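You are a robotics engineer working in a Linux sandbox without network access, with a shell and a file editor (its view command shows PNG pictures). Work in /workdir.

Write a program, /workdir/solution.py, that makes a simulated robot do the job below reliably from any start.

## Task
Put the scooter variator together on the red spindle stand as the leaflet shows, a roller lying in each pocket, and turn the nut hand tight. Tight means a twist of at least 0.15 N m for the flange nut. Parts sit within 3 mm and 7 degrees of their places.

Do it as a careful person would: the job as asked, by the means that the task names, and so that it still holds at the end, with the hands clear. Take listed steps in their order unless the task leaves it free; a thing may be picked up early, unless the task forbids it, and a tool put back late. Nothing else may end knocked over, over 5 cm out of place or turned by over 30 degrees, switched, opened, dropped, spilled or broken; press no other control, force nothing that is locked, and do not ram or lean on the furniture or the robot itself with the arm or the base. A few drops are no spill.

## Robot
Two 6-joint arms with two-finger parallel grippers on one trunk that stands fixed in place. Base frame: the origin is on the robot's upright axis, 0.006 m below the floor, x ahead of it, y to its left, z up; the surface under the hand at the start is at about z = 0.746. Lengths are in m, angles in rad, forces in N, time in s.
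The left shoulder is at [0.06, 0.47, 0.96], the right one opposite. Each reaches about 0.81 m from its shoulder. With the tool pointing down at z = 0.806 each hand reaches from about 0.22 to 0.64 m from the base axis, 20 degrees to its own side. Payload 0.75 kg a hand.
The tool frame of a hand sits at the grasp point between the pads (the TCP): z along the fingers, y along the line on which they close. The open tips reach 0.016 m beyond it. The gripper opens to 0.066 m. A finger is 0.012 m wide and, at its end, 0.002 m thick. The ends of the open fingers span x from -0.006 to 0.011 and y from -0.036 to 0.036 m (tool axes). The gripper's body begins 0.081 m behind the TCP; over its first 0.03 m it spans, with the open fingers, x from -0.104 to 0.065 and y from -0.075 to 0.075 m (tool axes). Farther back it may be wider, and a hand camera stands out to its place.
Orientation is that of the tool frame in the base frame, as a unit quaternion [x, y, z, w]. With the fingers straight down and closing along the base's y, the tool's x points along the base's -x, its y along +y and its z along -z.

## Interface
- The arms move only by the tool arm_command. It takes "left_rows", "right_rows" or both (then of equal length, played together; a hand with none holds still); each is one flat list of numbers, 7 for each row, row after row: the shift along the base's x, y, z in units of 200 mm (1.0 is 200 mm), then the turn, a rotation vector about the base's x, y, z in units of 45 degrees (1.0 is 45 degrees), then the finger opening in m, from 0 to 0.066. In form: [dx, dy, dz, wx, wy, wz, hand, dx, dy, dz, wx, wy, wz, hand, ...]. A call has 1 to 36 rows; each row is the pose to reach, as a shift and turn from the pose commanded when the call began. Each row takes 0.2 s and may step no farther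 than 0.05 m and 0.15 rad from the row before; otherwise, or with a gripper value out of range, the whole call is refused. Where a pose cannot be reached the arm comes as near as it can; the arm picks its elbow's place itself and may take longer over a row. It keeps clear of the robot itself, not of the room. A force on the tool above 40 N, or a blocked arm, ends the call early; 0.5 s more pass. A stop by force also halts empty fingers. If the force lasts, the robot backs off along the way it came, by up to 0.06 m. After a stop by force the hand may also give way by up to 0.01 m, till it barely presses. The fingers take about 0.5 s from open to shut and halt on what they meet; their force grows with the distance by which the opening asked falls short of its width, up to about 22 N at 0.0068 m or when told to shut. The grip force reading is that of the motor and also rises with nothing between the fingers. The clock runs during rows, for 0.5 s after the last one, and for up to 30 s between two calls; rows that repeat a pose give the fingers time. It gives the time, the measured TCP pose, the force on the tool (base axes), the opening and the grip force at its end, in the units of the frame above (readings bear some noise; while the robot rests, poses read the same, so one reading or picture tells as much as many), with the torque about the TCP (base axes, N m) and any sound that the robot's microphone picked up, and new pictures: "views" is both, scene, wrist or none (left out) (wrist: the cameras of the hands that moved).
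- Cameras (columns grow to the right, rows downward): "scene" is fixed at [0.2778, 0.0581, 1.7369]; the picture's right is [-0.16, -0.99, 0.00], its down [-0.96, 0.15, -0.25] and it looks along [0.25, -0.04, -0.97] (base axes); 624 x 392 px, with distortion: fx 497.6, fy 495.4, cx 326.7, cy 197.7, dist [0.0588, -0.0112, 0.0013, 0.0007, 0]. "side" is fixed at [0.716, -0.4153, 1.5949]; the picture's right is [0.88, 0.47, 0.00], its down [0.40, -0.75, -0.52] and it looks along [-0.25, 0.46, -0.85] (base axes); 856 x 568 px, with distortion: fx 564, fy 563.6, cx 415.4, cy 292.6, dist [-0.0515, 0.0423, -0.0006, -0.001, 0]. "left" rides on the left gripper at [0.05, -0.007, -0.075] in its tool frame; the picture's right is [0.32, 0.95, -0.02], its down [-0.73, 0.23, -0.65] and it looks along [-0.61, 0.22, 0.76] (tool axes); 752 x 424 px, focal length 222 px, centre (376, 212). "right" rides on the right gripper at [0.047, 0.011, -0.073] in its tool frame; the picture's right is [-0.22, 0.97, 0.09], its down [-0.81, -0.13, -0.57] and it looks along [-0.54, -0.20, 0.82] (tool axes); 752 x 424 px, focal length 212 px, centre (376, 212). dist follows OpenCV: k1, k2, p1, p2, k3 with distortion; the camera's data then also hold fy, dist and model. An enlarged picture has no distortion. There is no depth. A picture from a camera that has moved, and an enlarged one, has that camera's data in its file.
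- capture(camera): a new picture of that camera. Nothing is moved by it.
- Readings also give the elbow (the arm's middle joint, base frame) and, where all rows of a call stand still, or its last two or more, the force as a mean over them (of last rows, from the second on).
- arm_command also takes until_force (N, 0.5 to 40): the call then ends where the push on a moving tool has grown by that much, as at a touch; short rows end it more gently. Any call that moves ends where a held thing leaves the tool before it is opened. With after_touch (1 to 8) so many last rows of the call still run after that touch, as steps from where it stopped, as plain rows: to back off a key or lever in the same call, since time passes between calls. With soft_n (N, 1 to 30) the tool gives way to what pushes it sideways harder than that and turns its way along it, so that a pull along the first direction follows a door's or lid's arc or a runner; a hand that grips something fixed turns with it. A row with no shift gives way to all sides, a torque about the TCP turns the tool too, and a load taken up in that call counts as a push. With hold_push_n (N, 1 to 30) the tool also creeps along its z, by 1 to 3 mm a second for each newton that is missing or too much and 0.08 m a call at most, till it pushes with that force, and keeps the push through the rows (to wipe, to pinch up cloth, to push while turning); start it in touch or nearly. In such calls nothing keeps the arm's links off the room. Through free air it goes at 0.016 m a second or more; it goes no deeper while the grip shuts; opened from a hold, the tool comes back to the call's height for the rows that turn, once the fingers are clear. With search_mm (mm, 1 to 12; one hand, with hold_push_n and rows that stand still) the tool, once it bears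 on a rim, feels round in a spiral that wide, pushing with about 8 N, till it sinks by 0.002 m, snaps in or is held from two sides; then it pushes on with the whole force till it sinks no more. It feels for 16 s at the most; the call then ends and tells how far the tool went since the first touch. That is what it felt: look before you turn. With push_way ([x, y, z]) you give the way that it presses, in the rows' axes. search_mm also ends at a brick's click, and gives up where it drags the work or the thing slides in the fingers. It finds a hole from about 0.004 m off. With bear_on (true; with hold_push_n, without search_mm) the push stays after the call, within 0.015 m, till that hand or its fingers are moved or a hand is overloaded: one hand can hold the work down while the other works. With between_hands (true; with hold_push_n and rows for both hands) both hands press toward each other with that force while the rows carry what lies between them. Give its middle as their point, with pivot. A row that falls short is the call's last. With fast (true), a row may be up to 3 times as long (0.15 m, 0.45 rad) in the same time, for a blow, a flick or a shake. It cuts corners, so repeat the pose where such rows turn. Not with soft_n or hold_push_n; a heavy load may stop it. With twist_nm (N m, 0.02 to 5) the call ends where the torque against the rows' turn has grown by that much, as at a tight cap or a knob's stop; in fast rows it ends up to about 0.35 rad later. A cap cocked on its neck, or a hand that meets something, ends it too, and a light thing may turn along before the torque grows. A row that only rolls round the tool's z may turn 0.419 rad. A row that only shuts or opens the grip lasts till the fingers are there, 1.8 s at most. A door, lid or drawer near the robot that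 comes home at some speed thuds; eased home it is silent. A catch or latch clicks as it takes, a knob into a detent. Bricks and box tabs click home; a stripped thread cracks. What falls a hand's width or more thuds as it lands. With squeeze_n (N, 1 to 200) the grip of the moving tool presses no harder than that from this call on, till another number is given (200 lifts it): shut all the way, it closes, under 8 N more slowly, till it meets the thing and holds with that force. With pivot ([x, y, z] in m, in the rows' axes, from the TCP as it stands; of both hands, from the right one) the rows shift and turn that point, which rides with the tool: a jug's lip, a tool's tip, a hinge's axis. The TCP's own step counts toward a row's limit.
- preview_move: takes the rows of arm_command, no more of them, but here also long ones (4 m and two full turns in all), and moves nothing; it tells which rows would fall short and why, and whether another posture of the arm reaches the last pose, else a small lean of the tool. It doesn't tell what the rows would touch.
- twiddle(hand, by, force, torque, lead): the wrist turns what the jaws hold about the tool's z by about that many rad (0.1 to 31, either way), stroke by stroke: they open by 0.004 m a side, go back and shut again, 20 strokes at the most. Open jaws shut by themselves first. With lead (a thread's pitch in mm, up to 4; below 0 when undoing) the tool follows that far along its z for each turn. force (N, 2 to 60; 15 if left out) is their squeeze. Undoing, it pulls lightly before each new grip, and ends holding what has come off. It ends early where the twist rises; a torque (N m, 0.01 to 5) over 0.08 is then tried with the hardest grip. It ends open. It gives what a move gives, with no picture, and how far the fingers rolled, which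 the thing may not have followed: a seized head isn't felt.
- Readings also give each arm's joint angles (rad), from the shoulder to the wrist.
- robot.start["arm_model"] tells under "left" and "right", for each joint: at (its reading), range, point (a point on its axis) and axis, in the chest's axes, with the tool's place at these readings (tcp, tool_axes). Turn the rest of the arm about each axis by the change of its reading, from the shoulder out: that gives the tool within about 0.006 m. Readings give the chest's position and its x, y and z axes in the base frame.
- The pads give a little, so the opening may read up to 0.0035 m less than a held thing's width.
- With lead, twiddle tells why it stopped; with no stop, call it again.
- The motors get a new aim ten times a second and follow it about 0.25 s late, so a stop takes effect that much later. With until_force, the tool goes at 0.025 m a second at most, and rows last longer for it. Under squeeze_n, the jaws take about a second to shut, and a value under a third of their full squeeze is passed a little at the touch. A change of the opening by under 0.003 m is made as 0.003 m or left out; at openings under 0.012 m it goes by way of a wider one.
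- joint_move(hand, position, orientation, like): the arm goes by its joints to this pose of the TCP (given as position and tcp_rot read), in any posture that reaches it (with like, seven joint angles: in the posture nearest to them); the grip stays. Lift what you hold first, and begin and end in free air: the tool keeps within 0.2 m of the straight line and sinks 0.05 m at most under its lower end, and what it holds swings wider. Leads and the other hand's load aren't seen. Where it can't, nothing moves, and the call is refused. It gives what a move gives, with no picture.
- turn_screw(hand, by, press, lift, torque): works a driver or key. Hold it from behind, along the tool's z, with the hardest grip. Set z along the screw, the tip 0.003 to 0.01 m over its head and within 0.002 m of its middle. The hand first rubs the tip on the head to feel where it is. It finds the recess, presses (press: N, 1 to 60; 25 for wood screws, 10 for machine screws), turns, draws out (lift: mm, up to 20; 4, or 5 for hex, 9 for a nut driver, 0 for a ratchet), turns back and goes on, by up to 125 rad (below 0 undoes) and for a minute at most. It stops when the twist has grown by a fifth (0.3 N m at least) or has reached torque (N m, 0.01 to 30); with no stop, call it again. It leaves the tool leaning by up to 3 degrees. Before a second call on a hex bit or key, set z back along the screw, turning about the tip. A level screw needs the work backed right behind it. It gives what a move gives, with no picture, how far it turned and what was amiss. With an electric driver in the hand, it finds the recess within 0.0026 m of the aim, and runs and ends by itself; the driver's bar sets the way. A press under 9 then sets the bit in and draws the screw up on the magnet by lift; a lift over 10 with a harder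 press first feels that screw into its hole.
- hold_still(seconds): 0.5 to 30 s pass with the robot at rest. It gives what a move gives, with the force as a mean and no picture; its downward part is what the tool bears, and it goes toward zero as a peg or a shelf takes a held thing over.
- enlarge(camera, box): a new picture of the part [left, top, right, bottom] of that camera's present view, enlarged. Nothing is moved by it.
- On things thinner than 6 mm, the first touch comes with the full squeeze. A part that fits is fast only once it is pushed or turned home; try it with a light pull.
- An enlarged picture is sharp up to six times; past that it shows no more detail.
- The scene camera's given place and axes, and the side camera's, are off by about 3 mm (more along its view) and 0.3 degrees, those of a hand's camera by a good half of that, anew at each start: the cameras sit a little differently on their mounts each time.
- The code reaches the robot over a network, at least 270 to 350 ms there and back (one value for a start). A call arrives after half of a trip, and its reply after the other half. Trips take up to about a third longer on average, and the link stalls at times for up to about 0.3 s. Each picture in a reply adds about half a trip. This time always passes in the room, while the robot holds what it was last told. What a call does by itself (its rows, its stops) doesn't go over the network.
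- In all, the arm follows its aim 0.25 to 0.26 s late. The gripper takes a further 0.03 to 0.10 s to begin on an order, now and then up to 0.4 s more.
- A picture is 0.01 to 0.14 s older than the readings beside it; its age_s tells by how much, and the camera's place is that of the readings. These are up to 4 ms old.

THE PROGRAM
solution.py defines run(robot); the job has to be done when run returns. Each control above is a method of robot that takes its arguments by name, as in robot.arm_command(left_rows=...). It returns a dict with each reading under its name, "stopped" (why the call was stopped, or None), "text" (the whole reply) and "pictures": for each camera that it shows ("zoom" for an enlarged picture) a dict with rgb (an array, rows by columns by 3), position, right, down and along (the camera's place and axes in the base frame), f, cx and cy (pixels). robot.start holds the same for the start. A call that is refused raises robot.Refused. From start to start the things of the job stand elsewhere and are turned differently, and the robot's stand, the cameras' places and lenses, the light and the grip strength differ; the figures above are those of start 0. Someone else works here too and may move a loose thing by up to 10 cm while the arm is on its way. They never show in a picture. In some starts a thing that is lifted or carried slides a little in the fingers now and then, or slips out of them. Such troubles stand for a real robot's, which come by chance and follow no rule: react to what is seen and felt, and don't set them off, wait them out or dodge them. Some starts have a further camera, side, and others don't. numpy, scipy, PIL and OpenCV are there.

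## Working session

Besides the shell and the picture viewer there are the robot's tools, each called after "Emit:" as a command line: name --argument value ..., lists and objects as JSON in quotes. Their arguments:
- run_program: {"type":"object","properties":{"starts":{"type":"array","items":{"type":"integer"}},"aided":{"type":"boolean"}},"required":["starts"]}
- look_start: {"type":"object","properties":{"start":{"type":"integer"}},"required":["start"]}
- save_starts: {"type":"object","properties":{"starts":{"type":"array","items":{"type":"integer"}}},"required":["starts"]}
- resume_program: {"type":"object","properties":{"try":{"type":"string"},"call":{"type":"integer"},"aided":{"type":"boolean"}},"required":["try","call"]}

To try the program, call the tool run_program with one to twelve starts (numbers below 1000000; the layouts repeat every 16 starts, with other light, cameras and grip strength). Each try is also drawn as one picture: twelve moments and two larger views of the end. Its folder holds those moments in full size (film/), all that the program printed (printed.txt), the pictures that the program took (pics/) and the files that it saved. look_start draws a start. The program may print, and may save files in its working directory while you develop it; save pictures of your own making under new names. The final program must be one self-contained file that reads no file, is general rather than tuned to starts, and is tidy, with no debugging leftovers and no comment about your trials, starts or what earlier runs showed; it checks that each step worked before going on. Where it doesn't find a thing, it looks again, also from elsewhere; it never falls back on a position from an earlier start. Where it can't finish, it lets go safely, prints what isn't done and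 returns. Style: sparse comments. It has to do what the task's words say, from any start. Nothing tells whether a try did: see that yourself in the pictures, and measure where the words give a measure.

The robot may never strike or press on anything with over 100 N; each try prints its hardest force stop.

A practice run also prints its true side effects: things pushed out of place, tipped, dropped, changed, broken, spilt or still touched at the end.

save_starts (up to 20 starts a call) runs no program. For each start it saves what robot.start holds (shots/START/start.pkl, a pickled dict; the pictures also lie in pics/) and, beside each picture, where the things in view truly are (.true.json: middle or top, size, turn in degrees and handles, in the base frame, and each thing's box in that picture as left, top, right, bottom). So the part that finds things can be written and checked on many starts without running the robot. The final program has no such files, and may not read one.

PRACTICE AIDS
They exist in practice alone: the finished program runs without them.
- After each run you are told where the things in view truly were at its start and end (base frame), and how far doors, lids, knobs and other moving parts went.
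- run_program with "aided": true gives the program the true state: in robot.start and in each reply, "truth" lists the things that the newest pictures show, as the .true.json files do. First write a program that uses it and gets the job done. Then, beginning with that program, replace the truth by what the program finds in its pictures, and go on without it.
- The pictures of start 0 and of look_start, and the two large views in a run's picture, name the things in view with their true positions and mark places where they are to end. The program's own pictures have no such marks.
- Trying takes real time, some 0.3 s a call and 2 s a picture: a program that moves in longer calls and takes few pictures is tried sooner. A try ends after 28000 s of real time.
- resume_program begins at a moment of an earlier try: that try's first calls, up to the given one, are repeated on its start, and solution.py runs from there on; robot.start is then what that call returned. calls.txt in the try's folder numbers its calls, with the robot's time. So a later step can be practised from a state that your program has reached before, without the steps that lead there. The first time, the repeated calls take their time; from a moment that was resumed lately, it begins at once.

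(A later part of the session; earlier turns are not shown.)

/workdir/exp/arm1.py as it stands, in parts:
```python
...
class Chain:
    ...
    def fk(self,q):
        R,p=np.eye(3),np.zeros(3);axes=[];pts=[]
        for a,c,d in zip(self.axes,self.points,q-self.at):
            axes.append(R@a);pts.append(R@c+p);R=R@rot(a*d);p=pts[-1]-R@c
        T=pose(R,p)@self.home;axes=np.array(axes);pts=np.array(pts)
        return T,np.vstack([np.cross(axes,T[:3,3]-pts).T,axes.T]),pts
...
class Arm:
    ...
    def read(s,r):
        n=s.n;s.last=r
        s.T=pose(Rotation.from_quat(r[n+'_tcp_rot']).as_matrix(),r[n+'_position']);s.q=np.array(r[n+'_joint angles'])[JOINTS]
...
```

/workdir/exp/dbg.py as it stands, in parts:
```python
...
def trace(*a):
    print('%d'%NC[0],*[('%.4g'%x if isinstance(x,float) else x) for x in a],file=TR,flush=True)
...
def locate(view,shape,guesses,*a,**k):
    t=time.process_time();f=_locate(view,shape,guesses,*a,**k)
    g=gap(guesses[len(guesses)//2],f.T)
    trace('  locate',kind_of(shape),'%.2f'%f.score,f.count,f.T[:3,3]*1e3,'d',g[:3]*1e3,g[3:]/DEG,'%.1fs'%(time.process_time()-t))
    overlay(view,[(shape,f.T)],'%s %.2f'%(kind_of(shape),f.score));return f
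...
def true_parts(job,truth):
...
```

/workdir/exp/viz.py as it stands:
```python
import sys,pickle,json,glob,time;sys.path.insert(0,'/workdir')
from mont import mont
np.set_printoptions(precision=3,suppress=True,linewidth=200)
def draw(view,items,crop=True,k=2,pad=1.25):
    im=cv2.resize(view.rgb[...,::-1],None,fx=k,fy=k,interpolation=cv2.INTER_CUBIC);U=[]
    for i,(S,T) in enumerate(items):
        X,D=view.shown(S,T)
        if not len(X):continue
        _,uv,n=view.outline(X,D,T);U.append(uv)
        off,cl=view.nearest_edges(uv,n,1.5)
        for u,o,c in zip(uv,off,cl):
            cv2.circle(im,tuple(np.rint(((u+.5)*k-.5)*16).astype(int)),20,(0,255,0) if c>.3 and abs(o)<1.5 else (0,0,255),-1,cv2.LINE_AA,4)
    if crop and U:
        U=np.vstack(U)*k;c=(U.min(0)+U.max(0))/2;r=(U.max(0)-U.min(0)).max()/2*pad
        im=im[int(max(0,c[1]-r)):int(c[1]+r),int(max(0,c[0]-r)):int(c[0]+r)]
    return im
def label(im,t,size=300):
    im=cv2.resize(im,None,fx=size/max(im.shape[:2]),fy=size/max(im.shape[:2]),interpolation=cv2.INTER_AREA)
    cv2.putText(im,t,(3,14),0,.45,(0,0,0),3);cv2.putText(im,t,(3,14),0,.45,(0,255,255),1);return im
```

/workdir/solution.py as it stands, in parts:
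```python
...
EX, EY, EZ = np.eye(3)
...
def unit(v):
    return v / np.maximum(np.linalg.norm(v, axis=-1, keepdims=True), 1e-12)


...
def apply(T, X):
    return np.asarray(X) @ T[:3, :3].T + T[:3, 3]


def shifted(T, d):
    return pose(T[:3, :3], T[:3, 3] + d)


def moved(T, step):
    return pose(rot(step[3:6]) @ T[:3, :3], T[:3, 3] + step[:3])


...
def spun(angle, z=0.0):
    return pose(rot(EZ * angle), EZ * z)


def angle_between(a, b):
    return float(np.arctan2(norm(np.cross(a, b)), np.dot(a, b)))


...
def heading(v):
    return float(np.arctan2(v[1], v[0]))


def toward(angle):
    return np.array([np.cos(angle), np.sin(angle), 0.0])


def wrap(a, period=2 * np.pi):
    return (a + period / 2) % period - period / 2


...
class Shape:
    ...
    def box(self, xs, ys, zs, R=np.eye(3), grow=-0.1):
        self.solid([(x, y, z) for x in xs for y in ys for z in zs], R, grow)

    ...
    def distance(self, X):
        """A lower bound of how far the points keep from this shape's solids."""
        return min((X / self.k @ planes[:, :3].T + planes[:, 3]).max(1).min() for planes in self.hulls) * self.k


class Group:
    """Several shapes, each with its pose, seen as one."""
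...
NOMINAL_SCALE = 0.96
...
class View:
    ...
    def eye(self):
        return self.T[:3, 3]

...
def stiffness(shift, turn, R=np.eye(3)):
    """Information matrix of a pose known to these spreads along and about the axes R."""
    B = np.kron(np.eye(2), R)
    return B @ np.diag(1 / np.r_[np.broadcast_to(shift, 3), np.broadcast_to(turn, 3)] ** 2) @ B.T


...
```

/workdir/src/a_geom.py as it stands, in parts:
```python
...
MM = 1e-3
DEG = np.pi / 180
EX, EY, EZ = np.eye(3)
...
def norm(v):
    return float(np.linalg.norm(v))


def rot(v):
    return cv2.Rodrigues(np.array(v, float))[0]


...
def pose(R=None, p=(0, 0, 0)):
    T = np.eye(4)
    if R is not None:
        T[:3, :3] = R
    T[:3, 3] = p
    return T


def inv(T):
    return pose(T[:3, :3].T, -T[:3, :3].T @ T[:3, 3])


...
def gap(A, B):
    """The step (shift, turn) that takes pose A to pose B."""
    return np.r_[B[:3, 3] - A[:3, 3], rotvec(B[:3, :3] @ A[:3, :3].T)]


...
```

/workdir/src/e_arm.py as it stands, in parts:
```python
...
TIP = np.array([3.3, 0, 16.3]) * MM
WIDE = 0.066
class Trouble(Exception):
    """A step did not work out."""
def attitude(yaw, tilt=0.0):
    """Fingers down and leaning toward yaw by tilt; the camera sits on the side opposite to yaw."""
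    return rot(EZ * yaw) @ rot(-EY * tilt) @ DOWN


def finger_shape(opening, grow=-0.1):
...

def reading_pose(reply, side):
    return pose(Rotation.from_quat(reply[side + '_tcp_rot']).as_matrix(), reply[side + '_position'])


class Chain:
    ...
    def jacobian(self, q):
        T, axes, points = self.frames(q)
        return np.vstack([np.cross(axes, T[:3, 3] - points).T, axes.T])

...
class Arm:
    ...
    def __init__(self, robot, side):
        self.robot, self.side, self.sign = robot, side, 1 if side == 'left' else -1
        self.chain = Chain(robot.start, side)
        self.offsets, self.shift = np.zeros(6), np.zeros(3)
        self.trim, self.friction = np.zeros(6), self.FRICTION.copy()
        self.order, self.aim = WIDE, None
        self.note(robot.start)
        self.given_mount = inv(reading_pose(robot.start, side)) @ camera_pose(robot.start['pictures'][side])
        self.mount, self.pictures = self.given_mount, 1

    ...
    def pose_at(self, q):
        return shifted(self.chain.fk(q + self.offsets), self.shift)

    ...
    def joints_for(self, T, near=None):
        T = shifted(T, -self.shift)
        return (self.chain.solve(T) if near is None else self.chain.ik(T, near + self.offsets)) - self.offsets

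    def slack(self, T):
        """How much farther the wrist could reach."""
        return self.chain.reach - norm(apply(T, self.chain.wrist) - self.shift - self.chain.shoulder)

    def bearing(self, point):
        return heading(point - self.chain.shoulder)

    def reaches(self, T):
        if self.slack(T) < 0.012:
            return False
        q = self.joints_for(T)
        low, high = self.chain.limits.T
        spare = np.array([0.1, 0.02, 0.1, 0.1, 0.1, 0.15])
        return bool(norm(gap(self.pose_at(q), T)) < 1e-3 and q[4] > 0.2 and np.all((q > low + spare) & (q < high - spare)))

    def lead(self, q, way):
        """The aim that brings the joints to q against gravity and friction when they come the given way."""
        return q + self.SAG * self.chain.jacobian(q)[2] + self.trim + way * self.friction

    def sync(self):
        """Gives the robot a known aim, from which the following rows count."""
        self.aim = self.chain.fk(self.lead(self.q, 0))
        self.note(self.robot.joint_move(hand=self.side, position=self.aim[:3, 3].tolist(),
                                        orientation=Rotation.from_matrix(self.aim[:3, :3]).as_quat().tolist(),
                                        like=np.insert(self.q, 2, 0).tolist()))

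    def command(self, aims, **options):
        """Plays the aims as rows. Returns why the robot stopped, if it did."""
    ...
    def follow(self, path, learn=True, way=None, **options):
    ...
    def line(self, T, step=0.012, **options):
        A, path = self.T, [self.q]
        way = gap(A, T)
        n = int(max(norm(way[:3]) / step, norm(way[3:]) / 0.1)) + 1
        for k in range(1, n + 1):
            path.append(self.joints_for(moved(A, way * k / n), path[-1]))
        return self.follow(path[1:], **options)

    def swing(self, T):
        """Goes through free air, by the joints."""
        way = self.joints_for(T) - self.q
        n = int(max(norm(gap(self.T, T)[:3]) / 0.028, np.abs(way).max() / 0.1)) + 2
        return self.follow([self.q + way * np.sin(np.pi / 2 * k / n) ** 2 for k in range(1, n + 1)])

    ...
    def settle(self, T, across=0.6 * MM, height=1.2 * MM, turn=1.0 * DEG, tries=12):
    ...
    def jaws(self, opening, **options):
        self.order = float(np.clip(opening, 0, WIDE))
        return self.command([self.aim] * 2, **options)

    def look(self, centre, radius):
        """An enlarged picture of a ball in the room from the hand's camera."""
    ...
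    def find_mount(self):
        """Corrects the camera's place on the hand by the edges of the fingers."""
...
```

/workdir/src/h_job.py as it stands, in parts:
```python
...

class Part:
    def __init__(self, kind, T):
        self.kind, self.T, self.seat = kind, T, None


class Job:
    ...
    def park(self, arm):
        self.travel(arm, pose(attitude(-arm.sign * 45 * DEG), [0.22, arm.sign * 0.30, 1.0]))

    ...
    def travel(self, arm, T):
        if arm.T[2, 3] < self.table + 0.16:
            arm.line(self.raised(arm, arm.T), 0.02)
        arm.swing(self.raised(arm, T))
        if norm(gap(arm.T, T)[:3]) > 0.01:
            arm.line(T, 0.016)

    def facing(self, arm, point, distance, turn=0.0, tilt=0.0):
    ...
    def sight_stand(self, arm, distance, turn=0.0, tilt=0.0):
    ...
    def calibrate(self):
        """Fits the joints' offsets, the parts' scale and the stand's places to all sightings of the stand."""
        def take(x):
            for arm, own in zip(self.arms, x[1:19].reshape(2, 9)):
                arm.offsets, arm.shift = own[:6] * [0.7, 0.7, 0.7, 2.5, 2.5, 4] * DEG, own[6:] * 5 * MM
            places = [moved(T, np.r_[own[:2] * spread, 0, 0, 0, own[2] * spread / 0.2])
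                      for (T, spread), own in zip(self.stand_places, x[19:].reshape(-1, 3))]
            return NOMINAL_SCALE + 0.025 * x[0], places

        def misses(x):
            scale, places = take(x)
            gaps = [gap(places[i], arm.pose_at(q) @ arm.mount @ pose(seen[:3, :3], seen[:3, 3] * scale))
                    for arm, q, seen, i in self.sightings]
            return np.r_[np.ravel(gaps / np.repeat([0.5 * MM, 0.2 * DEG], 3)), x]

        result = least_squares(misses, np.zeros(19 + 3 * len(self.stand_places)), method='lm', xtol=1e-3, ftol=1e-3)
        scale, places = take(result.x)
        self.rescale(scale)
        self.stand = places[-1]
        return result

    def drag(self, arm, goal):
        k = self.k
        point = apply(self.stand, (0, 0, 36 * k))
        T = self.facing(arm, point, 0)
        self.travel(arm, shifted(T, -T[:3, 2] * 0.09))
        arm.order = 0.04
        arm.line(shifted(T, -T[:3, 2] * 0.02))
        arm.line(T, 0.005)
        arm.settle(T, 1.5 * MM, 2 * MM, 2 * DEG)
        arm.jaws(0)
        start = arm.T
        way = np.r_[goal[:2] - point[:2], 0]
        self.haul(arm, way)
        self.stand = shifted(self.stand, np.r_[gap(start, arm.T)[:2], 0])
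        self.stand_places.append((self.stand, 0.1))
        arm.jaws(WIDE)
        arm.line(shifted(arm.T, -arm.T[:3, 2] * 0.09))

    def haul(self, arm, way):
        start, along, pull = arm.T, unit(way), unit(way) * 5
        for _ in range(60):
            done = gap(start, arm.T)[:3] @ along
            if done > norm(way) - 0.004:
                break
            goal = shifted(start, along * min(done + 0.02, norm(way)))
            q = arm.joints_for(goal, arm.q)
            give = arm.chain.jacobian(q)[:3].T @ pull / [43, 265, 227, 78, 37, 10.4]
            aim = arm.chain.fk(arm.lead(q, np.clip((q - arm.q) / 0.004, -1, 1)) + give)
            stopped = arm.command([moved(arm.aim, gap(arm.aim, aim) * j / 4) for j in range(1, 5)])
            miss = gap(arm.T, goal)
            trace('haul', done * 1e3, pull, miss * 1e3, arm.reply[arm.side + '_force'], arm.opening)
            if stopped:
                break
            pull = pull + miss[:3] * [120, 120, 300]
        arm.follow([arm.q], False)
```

View /workdir/runs/012_start3/film.png

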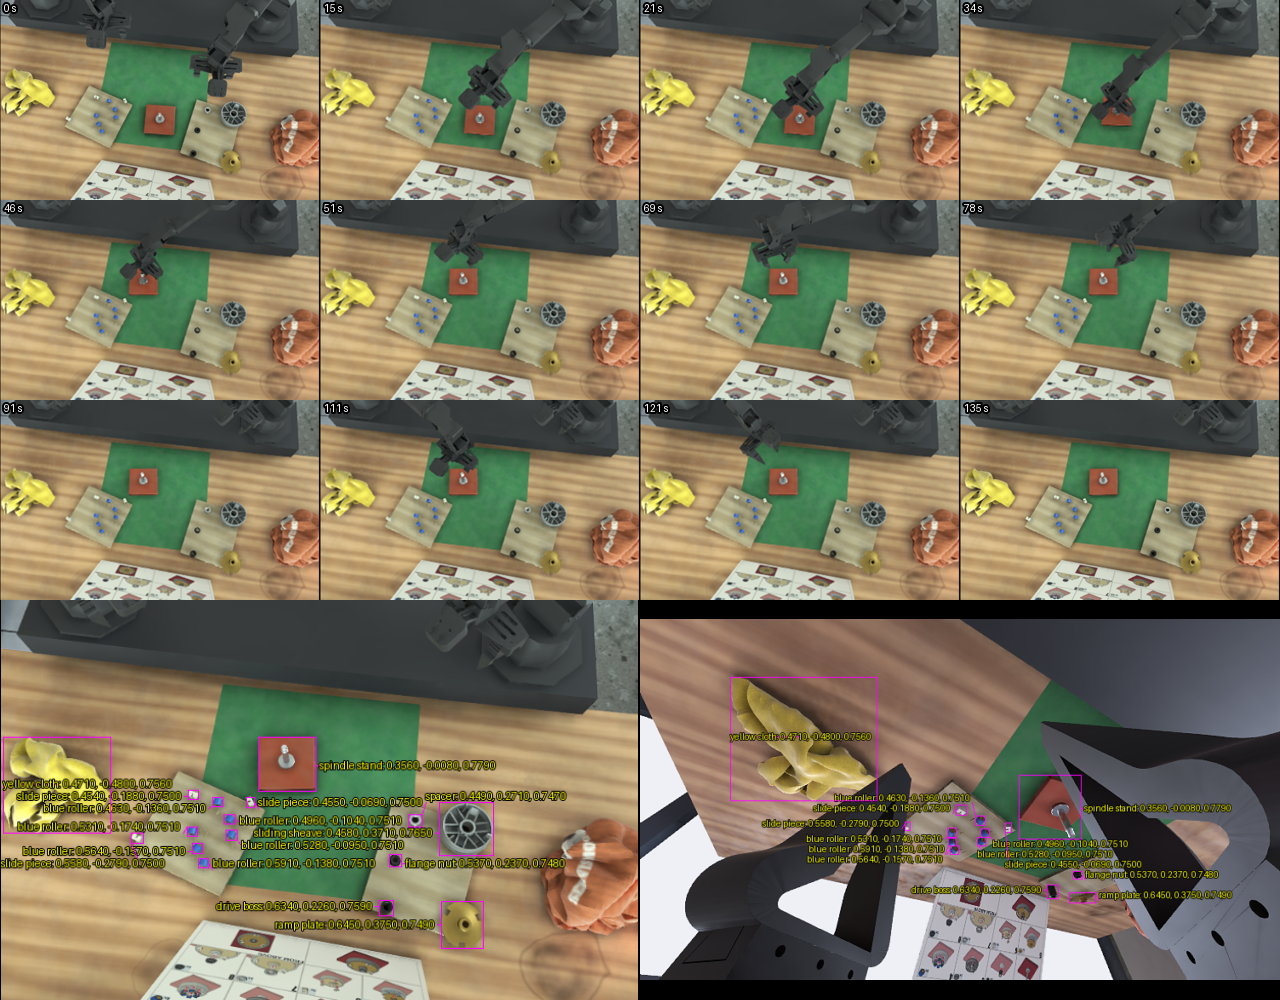

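```bash
cd /workdir && export OMP_NUM_THREADS=1 OPENBLAS_NUM_THREADS=1 && cat > exp/c4.py <<'EOF'
for f in ('src/a_geom.py','src/b_shape.py','src/c_parts.py','src/d_vision.py','exp/arm1.py','exp/viz.py'):exec(open(f).read())
np.set_printoptions(precision=2)
MC={(1,'left'):[1.32,.13,-1.92],(1,'right'):[-.91,1.46,1.86],(8,'right'):[-.13,-.61,-.31],(19,'left'):[.45,-.03,1.25],(12,'left'):[1.02,.8,1.31],(12,'right'):[.37,.46,-2.87]}
for (s,n),mc in MC.items():
    st,L=pickle.load(open(f'exp/cal{s}.pkl','rb'))
    t=st['truth'][0];T0=pose(rot(EZ*t['yaw']*DEG),t['centre'][:2]+[t['foot_top_z'][0]])
    K=Chain(st,n)
    E=[e for e in L if e['cam']==n and e['score']>.6 and e['tag']=='big'];E=[e for e in E if norm(e['T'][:3,3]-E[0]['T'][:3,3])<0.04]
    for e in E:e['A'],J,_=K.fk(e['q']);e['l']=-J[2];e['way']=np.sign(e['mv']['d'])
    for mode in(0,1,2):
        def res(x,raw=False):
            out=[]
            for e in E:
                B=K.fk(e['q']+x[:6]+e['l']*[0,x[10],x[11],0,x[12],0]+e['way']*x[13:19])[0]
                W=B@pose(None,np.array(mc)*MM)@inv(e['A'])@e['T'];g=gap(pose(rot(EZ*x[9])@T0[:3,:3],T0[:3,3]+x[6:9]),W)
                out.append(g/[1e-3,1e-3,1e-3,DEG,DEG,DEG] if raw else g/[.3e-3,.3e-3,.3e-3,.1*DEG,.1*DEG,.1*DEG])
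            return np.array(out) if raw else np.r_[np.ravel(out),x[:6]/(3*DEG),x[6:8]/(.0005 if s!=8 else .1),x[8]/.0005,x[9]/(.5*DEG),x[10:13]/(.05 if mode else 1e-6),x[13:]/(.003 if mode>1 else 1e-6)]
        r=least_squares(res,np.zeros(19),x_scale='jac');x=r.x
        print(s,n,len(E),'off',x[:6]/DEG,'flex',x[10:13]*1e3,'bl',x[13:]*1e3,'rms',res(x,raw=True).std(0))
EOF
python3 exp/c4.py
```

```text
1 left 12 off [-0.36  0.29 -0.62  1.44  0.21 -2.69] flex [0. 0. 0.] bl [ 0.  0.  0. -0. -0. -0.] rms [0.5  0.51 0.52 0.11 0.15 0.07]
1 left 12 off [-0.35 -0.15 -0.14  1.43  0.3  -2.68] flex [ 11.21 -25.76  33.86] bl [ 0.  0.  0. -0. -0. -0.] rms [0.57 0.57 0.34 0.12 0.15 0.07]
1 left 12 off [-0.35 -0.41 -0.13  1.42  0.36 -2.73] flex [ 15.99 -19.16  11.34] bl [ 0.82  0.63  0.   -0.29 -1.32  0.4 ] rms [0.38 0.41 0.29 0.11 0.14 0.07]
1 right 12 off [ 0.02 -0.12  0.18  1.83 -2.41  4.19] flex [ 0. -0.  0.] bl [ 0.  0.  0. -0. -0. -0.] rms [1.07 0.91 0.49 0.28 0.28 0.13]
1 right 12 off [ 0.03 -0.53  0.86  1.81 -2.3   4.2 ] flex [ 10.44 -40.25  54.57] bl [ 0.  0. -0. -0. -0. -0.] rms [1.06 0.98 0.43 0.28 0.27 0.13]
1 right 12 off [ 0.06 -1.06  1.4   1.84 -2.24  4.3 ] flex [ 18.36 -54.74  55.95] bl [ 0.77  0.3  -0.38 -2.81 -0.64  0.45] rms [0.85 0.76 0.35 0.26 0.24 0.15]
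8 right 11 off [ 0.96  0.29  0.01 -0.78  1.49  3.14] flex [-0. -0.  0.] bl [ 0. -0.  0. -0. -0. -0.] rms [0.6  0.58 0.34 0.23 0.27 0.19]
8 right 11 off [ 0.95  0.22  0.65 -0.79  1.59  3.14] flex [  3.27 -45.48  52.24] bl [ 0. -0.  0. -0. -0. -0.] rms [0.54 0.52 0.42 0.22 0.26 0.19]
8 right 11 off [ 1.03 -0.27  0.79 -0.83  1.58  3.21] flex [ 12.75 -37.24  34.65] bl [ 0.9  -0.09  0.7  -0.73  0.38  0.16] rms [0.38 0.44 0.34 0.23 0.26 0.17]
19 left 11 off [-0.09  0.21 -0.21  0.96 -0.68  2.1 ] flex [-0. -0.  0.] bl [ 0. -0.  0. -0. -0. -0.] rms [0.9  0.94 0.65 0.32 0.33 0.08]
19 left 11 off [-0.1   0.53 -0.2   0.97 -0.66  2.08] flex [ -7.51 -10.53  36.89] bl [ 0. -0.  0. -0. -0. -0.] rms [0.76 0.83 0.81 0.3  0.32 0.08]
19 left 11 off [-0.16 -0.39  0.63  1.03 -0.55  1.95] flex [ 14.65 -40.88  60.55] bl [ 1.   -0.74 -0.16 -2.64 -1.25  1.38] rms [0.77 0.7  0.72 0.26 0.3  0.06]
12 left 11 off [-0.13  0.3  -0.24 -0.38  1.07 -1.24] flex [-0.  0.  0.] bl [-0.  0.  0. -0. -0. -0.] rms [0.52 0.54 0.35 0.18 0.15 0.07]
12 left 11 off [-0.12  0.32 -0.08 -0.38  1.14 -1.24] flex [  0.4  -16.05  40.9 ] bl [-0. -0.  0. -0. -0.  0.] rms [0.5  0.47 0.45 0.16 0.14 0.07]
12 left 11 off [-0.12  0.17  0.08 -0.4   1.26 -1.25] flex [  8.   -34.64  59.1 ] bl [-0.37 -0.41 -0.34 -0.92 -1.42  0.1 ] rms [0.34 0.35 0.59 0.13 0.13 0.07]
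12 right 11 off [-0.84  0.   -0.07  3.25 -0.62  5.48] flex [ 0. -0.  0.] bl [ 0.  0.  0. -0. -0. -0.] rms [0.88 0.63 0.44 0.2  0.28 0.15]
12 right 11 off [-0.84 -0.29  0.35  3.24 -0.54  5.49] flex [  7.64 -24.87  35.4 ] bl [ 0. -0.  0. -0. -0. -0.] rms [0.88 0.66 0.44 0.2  0.27 0.15]
12 right 11 off [-0.77 -1.04  0.98  3.24 -0.44  5.63] flex [ 21.22 -41.19  39.85] bl [ 1.13  0.05 -0.16 -2.26 -0.76  0.42] rms [0.6  0.41 0.4  0.19 0.25 0.14]
```

```bash
cd /workdir && export OMP_NUM_THREADS=1 OPENBLAS_NUM_THREADS=1 && python3 - <<'EOF'
s=open('exp/c4.py').read()
s=s.replace("+e['way']*x[13:19])[0]",")[0]@pose(rot(x[16:19]),x[13:16])").replace("x[13:]/(.003 if mode>1 else 1e-6)","x[13:]/np.repeat([.002,.02],3)").replace("for mode in(0,1,2)","for mode in(0,1)").replace("'bl'","'mount'")
exec(s)
EOF
```

```text
1 left 12 off [-0.39  0.31 -0.61  1.49  0.15 -2.35] flex [ 0. -0. -0.] mount [ 1.12 -0.33 -1.24 -0.7   1.91  5.98] rms [0.35 0.3  0.5  0.09 0.1  0.08]
1 left 12 off [-0.37 -0.65  0.15  1.47  0.24 -2.34] flex [ 20.21 -29.24  18.65] mount [ 1.06 -0.17 -0.16 -0.42  3.44  5.95] rms [0.37 0.27 0.33 0.09 0.1  0.07]
1 right 12 off [ 0.04 -0.09  0.13  1.79 -2.61  3.63] flex [ 0. -0. -0.] mount [ 1.3  -0.88 -2.55 -2.    8.    9.24] rms [0.5  0.49 0.5  0.11 0.19 0.12]
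1 right 12 off [ 0.08 -1.38  1.34  1.74 -2.48  3.64] flex [ 27.3  -51.97  27.66] mount [ 1.24 -1.28 -1.33 -2.51  9.58  9.27] rms [0.46 0.55 0.28 0.13 0.16 0.11]
8 right 11 off [ 0.93  0.25  0.1  -0.71  1.21  2.7 ] flex [ 0. -0. -0.] mount [-0.1   0.1  -1.61  1.68  6.95  6.88] rms [0.38 0.42 0.41 0.12 0.14 0.2 ]
8 right 11 off [ 0.9  -0.5   1.07 -0.74  1.24  2.68] flex [ 16.43 -42.3   14.99] mount [ 0.14 -0.23 -1.48  1.31  7.31  6.82] rms [0.23 0.35 0.39 0.12 0.13 0.2 ]
19 left 11 off [-0.05 -0.08  0.25  0.96 -1.2   1.85] flex [ 0. -0. -0.] mount [ 0.63  0.77 -2.12  3.98 10.26 -4.69] rms [0.6  0.34 0.47 0.1  0.22 0.07]
19 left 11 off [-0.04 -0.97  0.95  0.95 -1.14  1.84] flex [ 19.91 -25.5   -0.15] mount [ 0.72  0.89 -1.7   4.09 11.87 -4.69] rms [0.49 0.39 0.39 0.12 0.19 0.07]
12 left 11 off [-0.13  0.34 -0.12 -0.35  0.8  -1.14] flex [-0. -0.  0.] mount [-1.07  0.14 -2.69 -1.33  4.02  2.89] rms [0.41 0.49 0.46 0.14 0.07 0.08]
12 left 11 off [-0.13  0.29 -0.01 -0.35  0.84 -1.14] flex [ 0.99 -8.21 14.96] mount [-1.09  0.14 -2.35 -1.25  4.03  2.89] rms [0.42 0.49 0.46 0.13 0.06 0.08]
12 right 11 off [-0.81 -0.03 -0.01  3.24 -0.81  4.69] flex [ 0. -0. -0.] mount [ 0.86 -0.99 -1.86 -0.8   6.24 11.95] rms [0.52 0.39 0.5  0.07 0.18 0.15]
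12 right 11 off [-0.78 -1.21  0.93  3.21 -0.72  4.69] flex [ 24.68 -34.45  12.97] mount [ 0.78 -1.4  -0.75 -1.02  8.06 11.94] rms [0.44 0.43 0.34 0.1  0.16 0.14]
```

```bash
cd /workdir && python3 - <<'EOF'
s=open('src/e_arm.py').read()
s=s.replace("self.offsets, self.shift = np.zeros(6), np.zeros(3)","self.offsets, self.shift, self.bend = np.zeros(6), np.zeros(3), np.eye(4)")
s=s.replace("return shifted(self.chain.fk(q + self.offsets), self.shift)","return shifted(self.chain.fk(q + self.offsets) @ self.bend, self.shift)")
s=s.replace("        T = shifted(T, -self.shift)\n","        T = shifted(T, -self.shift) @ inv(self.bend)\n")
s=s.replace("def reading_pose(",'''def hand_shape(opening):
    s = finger_shape(opening)
    s.box((-104, 70), (-75, 75), (-170, -81))
    return s


def reading_pose(''')
open('src/e_arm.py','w').write(s)
s=open('src/h_job.py').read()
a=s.index("        def take(x):");b=s.index("        def misses(x):")
s=s[:a]+'''        def take(x):
            for arm, own in zip(self.arms, x[1:29].reshape(2, 14)):
                arm.offsets, arm.shift = own[:6] * [0.7, 0.7, 0.7, 2.5, 2.5, 4] * DEG, own[6:9] * 5 * MM
                arm.bend = moved(np.eye(4), np.r_[own[9:12] * 1.2 * MM, own[12:] * 0.4 * DEG, 0])
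            places = [moved(T, np.r_[own[:2] * spread, own[2] * MM, 0, 0, own[3] * spread / 0.2])
                      for (T, spread), own in zip(self.stand_places, x[29:].reshape(-1, 4))]
            return NOMINAL_SCALE + 0.025 * x[0], places

'''+s[b:]
s=s.replace("np.zeros(19 + 3 * len(self.stand_places))","np.zeros(29 + 4 * len(self.stand_places))")
a=s.index("    def drag(")
s=s[:a]+'''    def drag(self, arm, goal):
        point = apply(self.stand, (0, 0, 38 * self.k))
        way = np.r_[goal[:2] - point[:2], 0]
        options = []
        for turn in np.arange(-90, 91, 5) * DEG:
            for tilt in np.arange(0, 43, 3) * DEG:
                R = attitude(arm.bearing(point) + turn, tilt)
                skew = toward(arm.bearing(point) + turn) @ unit(way)
                past = toward(arm.bearing(point) + turn) * 0.014 * np.sin(tilt)
                options.append((abs(skew) + 0.5 * tilt + 3 * max(0, tilt - 33 * DEG), skew, pose(R, point + past - R @ TIP)))
        _, skew, T = next(o for o in sorted(options, key=lambda o: o[0]) if arm.reaches(o[2]))
        trace('drag', skew, angle_between(T[:3, 2], -EZ) / DEG)
        arm.order = 0.04
        self.travel(arm, shifted(T, -T[:3, 2] * 0.09))
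        arm.line(shifted(T, -T[:3, 2] * 0.02))
        arm.line(T, 0.005)
        arm.settle(T, 1.5 * MM, 2 * MM, 2 * DEG)
        arm.jaws(0)
        start = arm.T
        self.haul(arm, way * min(1, 0.02 / max(abs(skew), 0.01) / norm(way)))
        self.stand = shifted(self.stand, np.r_[gap(start, arm.T)[:2], 0])
        self.stand_places.append((self.stand, 0.1))
        arm.jaws(WIDE)
        arm.line(shifted(arm.T, -arm.T[:3, 2] * 0.09))

    def haul(self, arm, way):
        start, along, pull = arm.T, unit(way), unit(way) * 5
        for _ in range(30):
            done = gap(start, arm.T)[:3] @ along
            if done > norm(way) - 0.004:
                break
            goal = shifted(start, along * min(done + 0.025, norm(way)))
            q = arm.joints_for(goal, arm.q)
            give = arm.chain.jacobian(q)[:3].T @ pull / [43, 265, 227, 78, 37, 10.4]
            aim = arm.chain.fk(arm.lead(q, np.clip((q - arm.q) / 0.004, -1, 1)) + give)
            stopped = arm.command([moved(arm.aim, gap(arm.aim, aim) * j / 4) for j in range(1, 5)])
            miss = gap(arm.T, goal)
            trace('haul', done * 1e3, pull, miss * 1e3, arm.reply[arm.side + '_force'], arm.opening, arm.reply[arm.side + '_grip_force'])
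            if stopped:
                break
            pull = pull + miss[:3] * [80, 80, 0]
        arm.follow([arm.q], False)

    # ------------------------------------------------------------ grips

    def grips(self, part):
        """Ways to pinch the part: point and closing axis, in the base frame."""
        R = part.T[:3, :3]
        if part.kind == 'roller':
            return [(part.T[:3, 3] + 1.5 * MM * EZ, sign * R[:, 2]) for sign in (1, -1)]
        angles = {'nut': range(0, 360, 60), 'sheave': range(30, 360, 60), 'piece': (90, 270)}.get(part.kind, range(0, 360, 15))
        return [(apply(part.T, np.array(PINCH[part.kind]) * self.k), R @ toward(a * DEG)) for a in angles]

    def seats(self, part):
        """Poses on the stand that the part may take."""
        k, kind = self.k, part.kind
        sheave = next(p for p in self.parts if p.kind == 'sheave').seat
        if kind == 'plate':
            return [sheave @ spun(a * DEG, 35 * k) for a in (0, 120, 240)]
        if kind == 'roller':
            seats = [sheave @ spun(a * DEG) @ pose(rot(EX * sign * 90 * DEG), (28 * k, 0, 22 * k))
                     for a in range(30, 360, 60) for sign in (1, -1)]
        elif kind == 'piece':
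            seats = [sheave @ spun(a * DEG) @ pose(None, (40.4 * k, 0, 29.5 * k)) for a in (0, 120, 240)]
        else:
            return [spun(a * DEG, LEVEL[kind] * k) for a in range(0, 360, 30)]
        taken = [p.seat for p in self.parts if p.kind == kind and p.seat is not None]
        return [seat for seat in seats if all(norm(gap(seat, other)[:3]) > 0.012 for other in taken)]

    def strain(self, arm, T):
        """How awkward a tool pose is for the arm."""
        roll = abs(wrap(heading(-T[:3, 0]) - arm.bearing(T[:3, 3])))
        return 0.05 * roll + 10 * (roll > 2.85) + 10 * max(0, 0.022 - arm.slack(T)) + 10 * (arm.slack(T) < 0.012)

    def best_seat(self, arm, part, hold):
        rise = EZ * (96 - LEVEL[part.kind] if part.kind in LEVEL else 25) * self.k
        return min(((self.strain(arm, shifted(self.stand @ seat @ inv(hold), rise)), seat) for seat in self.seats(part)),
                   key=lambda option: option[0])

    def plan_grasp(self, arm, part):
        hand = hand_shape(WIDTH[part.kind] * self.k + 0.011)
        others = np.vstack([apply(T, self.shapes[kind].points[::3])
                            for kind, T in [('stand', self.stand)] + [(p.kind, p.T) for p in self.parts if p is not part]])
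        options = []
        for point, y in self.grips(part):
            down = unit(y * y[2] - EZ)
            for tilt in np.arange(-45, 46, 3) * DEG:
                z = rot(y * tilt) @ down
                R = np.c_[np.cross(y, z), y, z]
                T = pose(R, point - R @ (TIP * [0, 1, 1] if part.kind == 'nut' else TIP))
                lean = abs(tilt) if part.kind == 'roller' else angle_between(z, -part.T[:3, 2])
                options.append((lean + self.strain(arm, T), T))
        best, least = None, 10
        for cost, T in sorted(options, key=lambda option: option[0]):
            if cost > least:
                break
            cost += 150 * max(0, 0.004 - hand.distance(apply(inv(T), others)))
            if cost < least:
                cost += min(self.best_seat(arm, part, inv(T) @ part.T)[0], 0.8)
            if cost < least and arm.reaches(T):
                best, least = T, cost
        if best is None:
            raise Trouble(f'the {part.kind} is out of reach')
        trace('grasp', part.kind, least, angle_between(best[:3, 2], -EZ) / DEG, arm.joints_for(best), hand.distance(apply(inv(best), others)))
        return best

    def spot(self, arm, part, reach):
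        shape = self.shapes[part.kind]
        view = arm.look(apply(part.T, shape.centre), shape.radius * 0.85 + reach)
        guesses = [shifted(part.T, EZ * z) for z in (-0.005, 0, 0.005)]
        if part.kind in ('sheave', 'plate', 'spacer') and reach > 0.01:
            guesses = [part.T @ pose(None, shape.centre) @ pose(rot(toward(a * DEG) * t * DEG)) @ pose(None, -shape.centre)
                       for t in (8, 17, 32) for a in range(0, 360, 30)] + guesses
        fit = locate(view, shape, guesses, reach, stiffness(0.006, 10 * DEG))
        if fit.score < 0.4:
            raise Trouble(f'the {part.kind} is not where it was')
        part.T = fit.T

    def pick(self, arm, part):
        width = WIDTH[part.kind] * self.k
        T = self.plan_grasp(arm, part)
        arm.order = WIDE
        self.travel(arm, shifted(T, -T[:3, 2] * 0.075))
        self.spot(arm, part, 0.015)
        T = self.plan_grasp(arm, part)
        if norm(gap(arm.T, T)[3:]) > 0.5:
            arm.swing(shifted(T, -T[:3, 2] * 0.075))
        arm.line(shifted(T, -T[:3, 2] * 0.035))
        before = part.T
        self.spot(arm, part, 0.006)
        T = shifted(T, gap(before, part.T)[:3])
        arm.order = width + 0.011
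        arm.line(shifted(T, -T[:3, 2] * 0.016), 0.006)
        arm.settle(shifted(T, -T[:3, 2] * 0.016), 2 * MM, 4 * MM, 2 * DEG)
        arm.line(shifted(T, -T[:3, 2] * 0.001), 0.004)
        arm.settle(T, 1.2 * MM, 1.2 * MM, 1.2 * DEG)
        hold = inv(arm.T) @ part.T
        arm.jaws(0)
        trace('shut', arm.opening * 1e3, width * 1e3, arm.reply[arm.side + '_grip_force'])
        if abs(arm.opening - width) > 0.003:
            raise Trouble(f'the grip missed the {part.kind}')
        arm.line(shifted(arm.T, (EZ - arm.T[:3, 2]) * 0.02), 0.006)
        return self.check_hold(arm, part, hold)

    def check_hold(self, arm, part, hold, view=None):
        shape, T = self.shapes[part.kind], arm.T @ hold
        view = view or arm.look(apply(T, shape.centre), shape.radius * 0.85 + 0.008)
        guesses = [arm.T @ pose(None, TIP) @ pose(rot(EY * a * DEG)) @ pose(None, -TIP) @ hold for a in (-12, -6, 0, 6, 12)]
        fit = locate(view, shape, guesses, 0.006, stiffness(0.003, [3 * DEG, 10 * DEG, 5 * DEG], arm.T[:3, :3]))
        if fit.score < 0.35:
            raise Trouble(f'the {part.kind} does not show in the hand')
        g = gap(hold, inv(arm.T) @ fit.T)
        trace('hold change', g[:3] * 1e3, g[3:] / DEG)
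        return inv(arm.T) @ fit.T

    def assembly(self):
        return Group([(self.shapes['stand'], np.eye(4))]
                     + [(self.shapes[p.kind], p.seat) for p in self.parts if p.seat is not None])

    def check_stand(self, arm, blockers=()):
        view = arm.look(apply(self.stand, (0, 0, 0.055)), 0.07)
        view.blockers += blockers
        fit = locate(view, self.assembly(), [self.stand], 0.02, stiffness(0.004, [0.4 * DEG, 0.4 * DEG, 5 * DEG]), 1)
        if fit.score < 0.45:
            raise Trouble('the stand is not where it was')
        self.stand = fit.T
        for p in self.parts:
            if p.seat is not None:
                p.T = self.stand @ p.seat
        return view

    def check_part(self, arm, part, seat, rises=(0,)):
        shape, T = self.shapes[part.kind], self.stand @ seat
        view = arm.look(apply(T, shape.centre), shape.radius * 0.85 + 0.008)
        view.blockers.append((self.assembly(), self.stand))
        fit = locate(view, shape, [shifted(T, EZ * z * self.k) for z in rises], 0.006, stiffness(0.003, 5 * DEG))
        g = gap(T, fit.T)
        trace('RESULT', part.kind, fit.score, g[:3] * 1e3, g[3:] / DEG)
        return inv(self.stand) @ fit.T

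    def place(self, arm, part, hold):
        k, kind, shape = self.k, part.kind, self.shapes[part.kind]
        seat = self.best_seat(arm, part, hold)[1]

        def at(rise):
            return self.stand @ shifted(seat, EZ * rise * k) @ inv(hold)

        top = 96 - seat[2, 3] / k
        entries = {'boss': [top, 55], 'sheave': [top, 35], 'plate': [top, 20], 'spacer': [top, 4], 'nut': [top],
                   'roller': [12], 'piece': [17.5, 8]}[kind]
        self.travel(arm, at(entries[0] + 18))
        if kind not in ('sheave', 'plate'):
            self.check_stand(arm, [(shape, arm.T @ hold)])
        hold = self.check_hold(arm, part, hold)
        for rise in entries:
            arm.line(at(rise + 4), 0.005)
            arm.settle(at(rise + 3), 0.5 * MM, 1.5 * MM)
            trace('entry', gap(at(rise + 3), arm.T) * 1e3, arm.reply[arm.side + '_force'])
        end = {'roller': 5, 'nut': 7}.get(kind, 1)
        for rise in np.linspace(entries[-1] - 3, end, int((entries[-1] - end) / 8) + 1)[::-1][::-1] if entries[-1] - end > 8 else [end]:
            arm.line(at(rise), 0.003, learn=False)
            trace('lower', rise, gap(at(rise), arm.T) * 1e3, arm.reply[arm.side + '_force'], arm.opening)
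            if gap(at(rise), arm.T)[2] > 0.006:
                break
        hold = self.check_hold(arm, part, hold)
        trace('before release', gap(self.stand @ seat, arm.T @ hold) * 1e3)
        arm.jaws(WIDTH[kind] * k + 0.007)
        arm.line(shifted(arm.T, EZ * 0.02), 0.005)
        self.travel(arm, self.facing(arm, apply(self.stand, (0, 0, 96 * k)), 0.045))
        arm.jaws(WIDE)
        self.check_stand(arm)
        part.seat = self.check_part(arm, part, seat, [0] + entries[1:] + ([5, 9] if kind == 'nut' else []))
        part.T = self.stand @ part.seat
'''
s=s.replace("class Part:",'''LEVEL = {'boss': 25, 'sheave': 25, 'plate': 60, 'spacer': 76, 'nut': 85}
WIDTH = {'boss': 24, 'sheave': 32.4, 'roller': 14, 'plate': 26, 'piece': 19, 'spacer': 26, 'nut': 19}
PINCH = {'boss': (0, 0, 27), 'sheave': (0, 0, 25.5), 'plate': (0, 0, 10), 'piece': (-0.5, 0, 11.5),
         'spacer': (0, 0, 5), 'nut': (0, 0, 6.5)}


class Part:''')
open('src/h_job.py','w').write(s)
EOF
cat > exp/main1.py <<'EOF'
def main(job):
    P=true_parts(job,job.robot.truth)
    job.stand=P[0].T;job.table=job.stand[2,3];job.parts=P[1:];job.stand_places=[(job.stand,.004)]
    for a in job.arms:a.sync();job.park(a)
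    a=min(job.arms,key=lambda a:norm(a.chain.shoulder-job.stand[:3,3]))
    def rep():
        r=job.calibrate();trace('cal',job.scale,[(x.offsets/DEG,x.shift*1e3,gap(np.eye(4),x.bend)*1e3) for x in job.arms],job.stand[:3,3]*1e3,'\n',r.fun[:6*len(job.sightings)].reshape(-1,6).std(0))
    for x in job.arms:
        x.jaws(.035);trace(x.find_mount(),gap(x.given_mount,x.mount)*1e3);x.order=WIDE
    job.sight_stand(a,.17);job.sight_stand(a,.10)
    goal=np.array([.32,0])
    for i in range(6):
        if norm(job.stand[:2,3]-goal)<.015:break
        job.drag(a,goal);job.sight_stand(a,.11)
    for x in sorted(job.arms,key=lambda x:x is not a):
        for d,t,tl in((.16,0,0),(.10,-110,0),(.10,110,0),(.12,0,25),(.085,0,0)):job.sight_stand(x,d,t*DEG,tl*DEG)
        job.park(x)
    rep()
    last=None
    for kind in('boss','sheave','roller','plate','piece','spacer','nut'):
        a=job.arms[kind in('roller','piece')]
        if last and last is not a:job.park(last)
        if last is not a:job.travel(a,job.facing(a,apply(job.stand,(0,0,96*job.k)),.045));job.check_stand(a)
        last=a
        for p in job.parts:
            if p.kind==kind:
                trace('=====',kind);job.place(a,p,job.pick(a,p))
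    job.park(a)
EOF
cat src/*.py exp/dbg.py exp/main1.py > solution.py
```

```text
(no output)
```

Emit:
run_program --starts '[0,1]' --aided true

```text
start 0: the program ran to its end; ended at 530 s after 334 calls; force stops 0; side effects: cv roller4 is still touched; picture: runs/013_start0/film.png
truly, at the start (base frame, m): spindle stand middle [0.554, -0.003, 0.791], turned 8.0 degrees; drive boss middle [0.444, 0.138, 0.773], turned -46.0 degrees; sliding sheave middle [0.422, 0.268, 0.776], turned 57.0 degrees; blue roller middle [0.458, -0.163, 0.764], turned 92.0 degrees; blue roller middle [0.472, -0.254, 0.764], turned -107.0 degrees; blue roller middle [0.516, -0.163, 0.764], turned -102.0 degrees; blue roller middle [0.524, -0.216, 0.764], turned 99.0 degrees; blue roller middle [0.585, -0.164, 0.764], turned 91.0 degrees; blue roller middle [0.578, -0.218, 0.764], turned 70.0 degrees; ramp plate middle [0.658, 0.276, 0.76], turned 92.0 degrees; slide piece middle [0.576, -0.279, 0.763], turned 116.0 degrees; slide piece middle [0.435, -0.24, 0.763], turned -12.0 degrees; slide piece middle [0.504, -0.299, 0.763], turned 100.0 degrees; spacer middle [0.65, 0.152, 0.76], turned 145.0 degrees; flange nut middle [0.508, 0.1, 0.761], turned 154.0 degrees; roller board middle [0.522, -0.25, 0.752], turned -94.0 degrees
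truly, at the end (base frame, m): spindle stand middle [0.309, 0.004, 0.791], turned 16.0 degrees; drive boss middle [0.308, 0.004, 0.787], turned -61.0 degrees; sliding sheave middle [0.308, 0.004, 0.793], turned 16.0 degrees; blue roller middle [0.314, 0.028, 0.791], turned 76.0 degrees; blue roller middle [0.302, -0.02, 0.791], turned -104.0 degrees; blue roller middle [0.285, -0.003, 0.791], turned -165.0 degrees; blue roller middle [0.332, 0.011, 0.791], turned 16.0 degrees; blue roller middle [0.289, 0.022, 0.799], turned 135.0 degrees; blue roller middle [0.578, -0.218, 0.764], turned 70.0 degrees; ramp plate middle [0.658, 0.276, 0.76], turned 92.0 degrees; slide piece middle [0.576, -0.279, 0.763], turned 116.0 degrees; slide piece middle [0.435, -0.24, 0.763], turned -12.0 degrees; slide piece middle [0.504, -0.299, 0.763], turned 100.0 degrees; spacer middle [0.65, 0.152, 0.76], turned 145.0 degrees; flange nut middle [0.508, 0.1, 0.761], turned 154.0 degrees; sheave board middle [0.547, 0.188, 0.751], turned -90.0 degrees
  File "solution.py", line 1144, in main
    trace('=====',kind);job.place(a,p,job.pick(a,p))
                        ~~~~~~~~~^^^^^^^^^^^^^^^^^^^
  File "solution.py", line 1051, in place
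    hold = self.check_hold(arm, part, hold)
  File "solution.py", line 997, in check_hold
    raise Trouble(f'the {part.kind} does not show in the hand')
<run_path>.Trouble: the roller does not show in the hand

real 419 cpu 15 mem 137

start 1: the program ran to its end; ended at 612 s after 389 calls; force stops 0; side effects: none; picture: runs/013_start1/film.png
truly, at the start (base frame, m): spindle stand middle [0.502, 0.022, 0.781], turned -9.0 degrees; drive boss middle [0.585, 0.181, 0.762], turned -77.0 degrees; sliding sheave middle [0.41, 0.323, 0.763], turned 12.0 degrees; blue roller middle [0.421, -0.147, 0.754], turned -96.0 degrees; blue roller middle [0.412, -0.201, 0.754], turned -91.0 degrees; blue roller middle [0.495, -0.188, 0.754], turned -114.0 degrees; blue roller middle [0.468, -0.214, 0.754], turned -110.0 degrees; blue roller middle [0.536, -0.183, 0.754], turned -101.0 degrees; blue roller middle [0.5, -0.233, 0.754], turned 91.0 degrees; ramp plate middle [0.577, 0.303, 0.752], turned 129.0 degrees; slide piece middle [0.446, -0.318, 0.753], turned -35.0 degrees; slide piece middle [0.514, -0.331, 0.753], turned 10.0 degrees; slide piece middle [0.522, -0.15, 0.753], turned 126.0 degrees; spacer middle [0.429, 0.226, 0.749], turned -5.0 degrees; flange nut middle [0.494, 0.211, 0.75], turned -76.0 degrees; roller board middle [0.471, -0.246, 0.741], turned -101.0 degrees
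truly, at the end (base frame, m): spindle stand middle [0.322, 0.002, 0.781], turned -18.0 degrees; drive boss middle [0.322, 0.002, 0.776], turned -119.0 degrees; sliding sheave middle [0.322, 0.002, 0.782], turned -22.0 degrees; blue roller middle [0.302, -0.013, 0.78], turned -142.0 degrees; blue roller middle [0.325, -0.022, 0.78], turned -82.0 degrees; blue roller middle [0.299, 0.011, 0.78], turned 158.0 degrees; blue roller middle [0.344, -0.007, 0.78], turned -22.0 degrees; blue roller middle [0.318, 0.026, 0.78], turned 98.0 degrees; blue roller middle [0.341, 0.017, 0.78], turned 38.0 degrees; ramp plate middle [0.321, 0.002, 0.798], turned 98.0 degrees; slide piece middle [0.446, -0.318, 0.753], turned -35.0 degrees; slide piece middle [0.514, -0.331, 0.753], turned 10.0 degrees; slide piece middle [0.522, -0.15, 0.753], turned 126.0 degrees; spacer middle [0.429, 0.226, 0.749], turned -5.0 degrees; flange nut middle [0.494, 0.211, 0.75], turned -76.0 degrees; roller board middle [0.471, -0.246, 0.741], turned -101.0 degrees
~^^^^^^^^
  File "solution.py", line 1144, in main
    trace('=====',kind);job.place(a,p,job.pick(a,p))
                        ~~~~~~~~~^^^^^^^^^^^^^^^^^^^
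  File "solution.py", line 1057, in place
    self.check_stand(arm)
    ~~~~~~~~~~~~~~~~^^^^^
  File "solution.py", line 1011, in check_stand
    raise Trouble('the stand is not where it was')
<run_path>.Trouble: the stand is not where it was

real 515 cpu 18 mem 133
```

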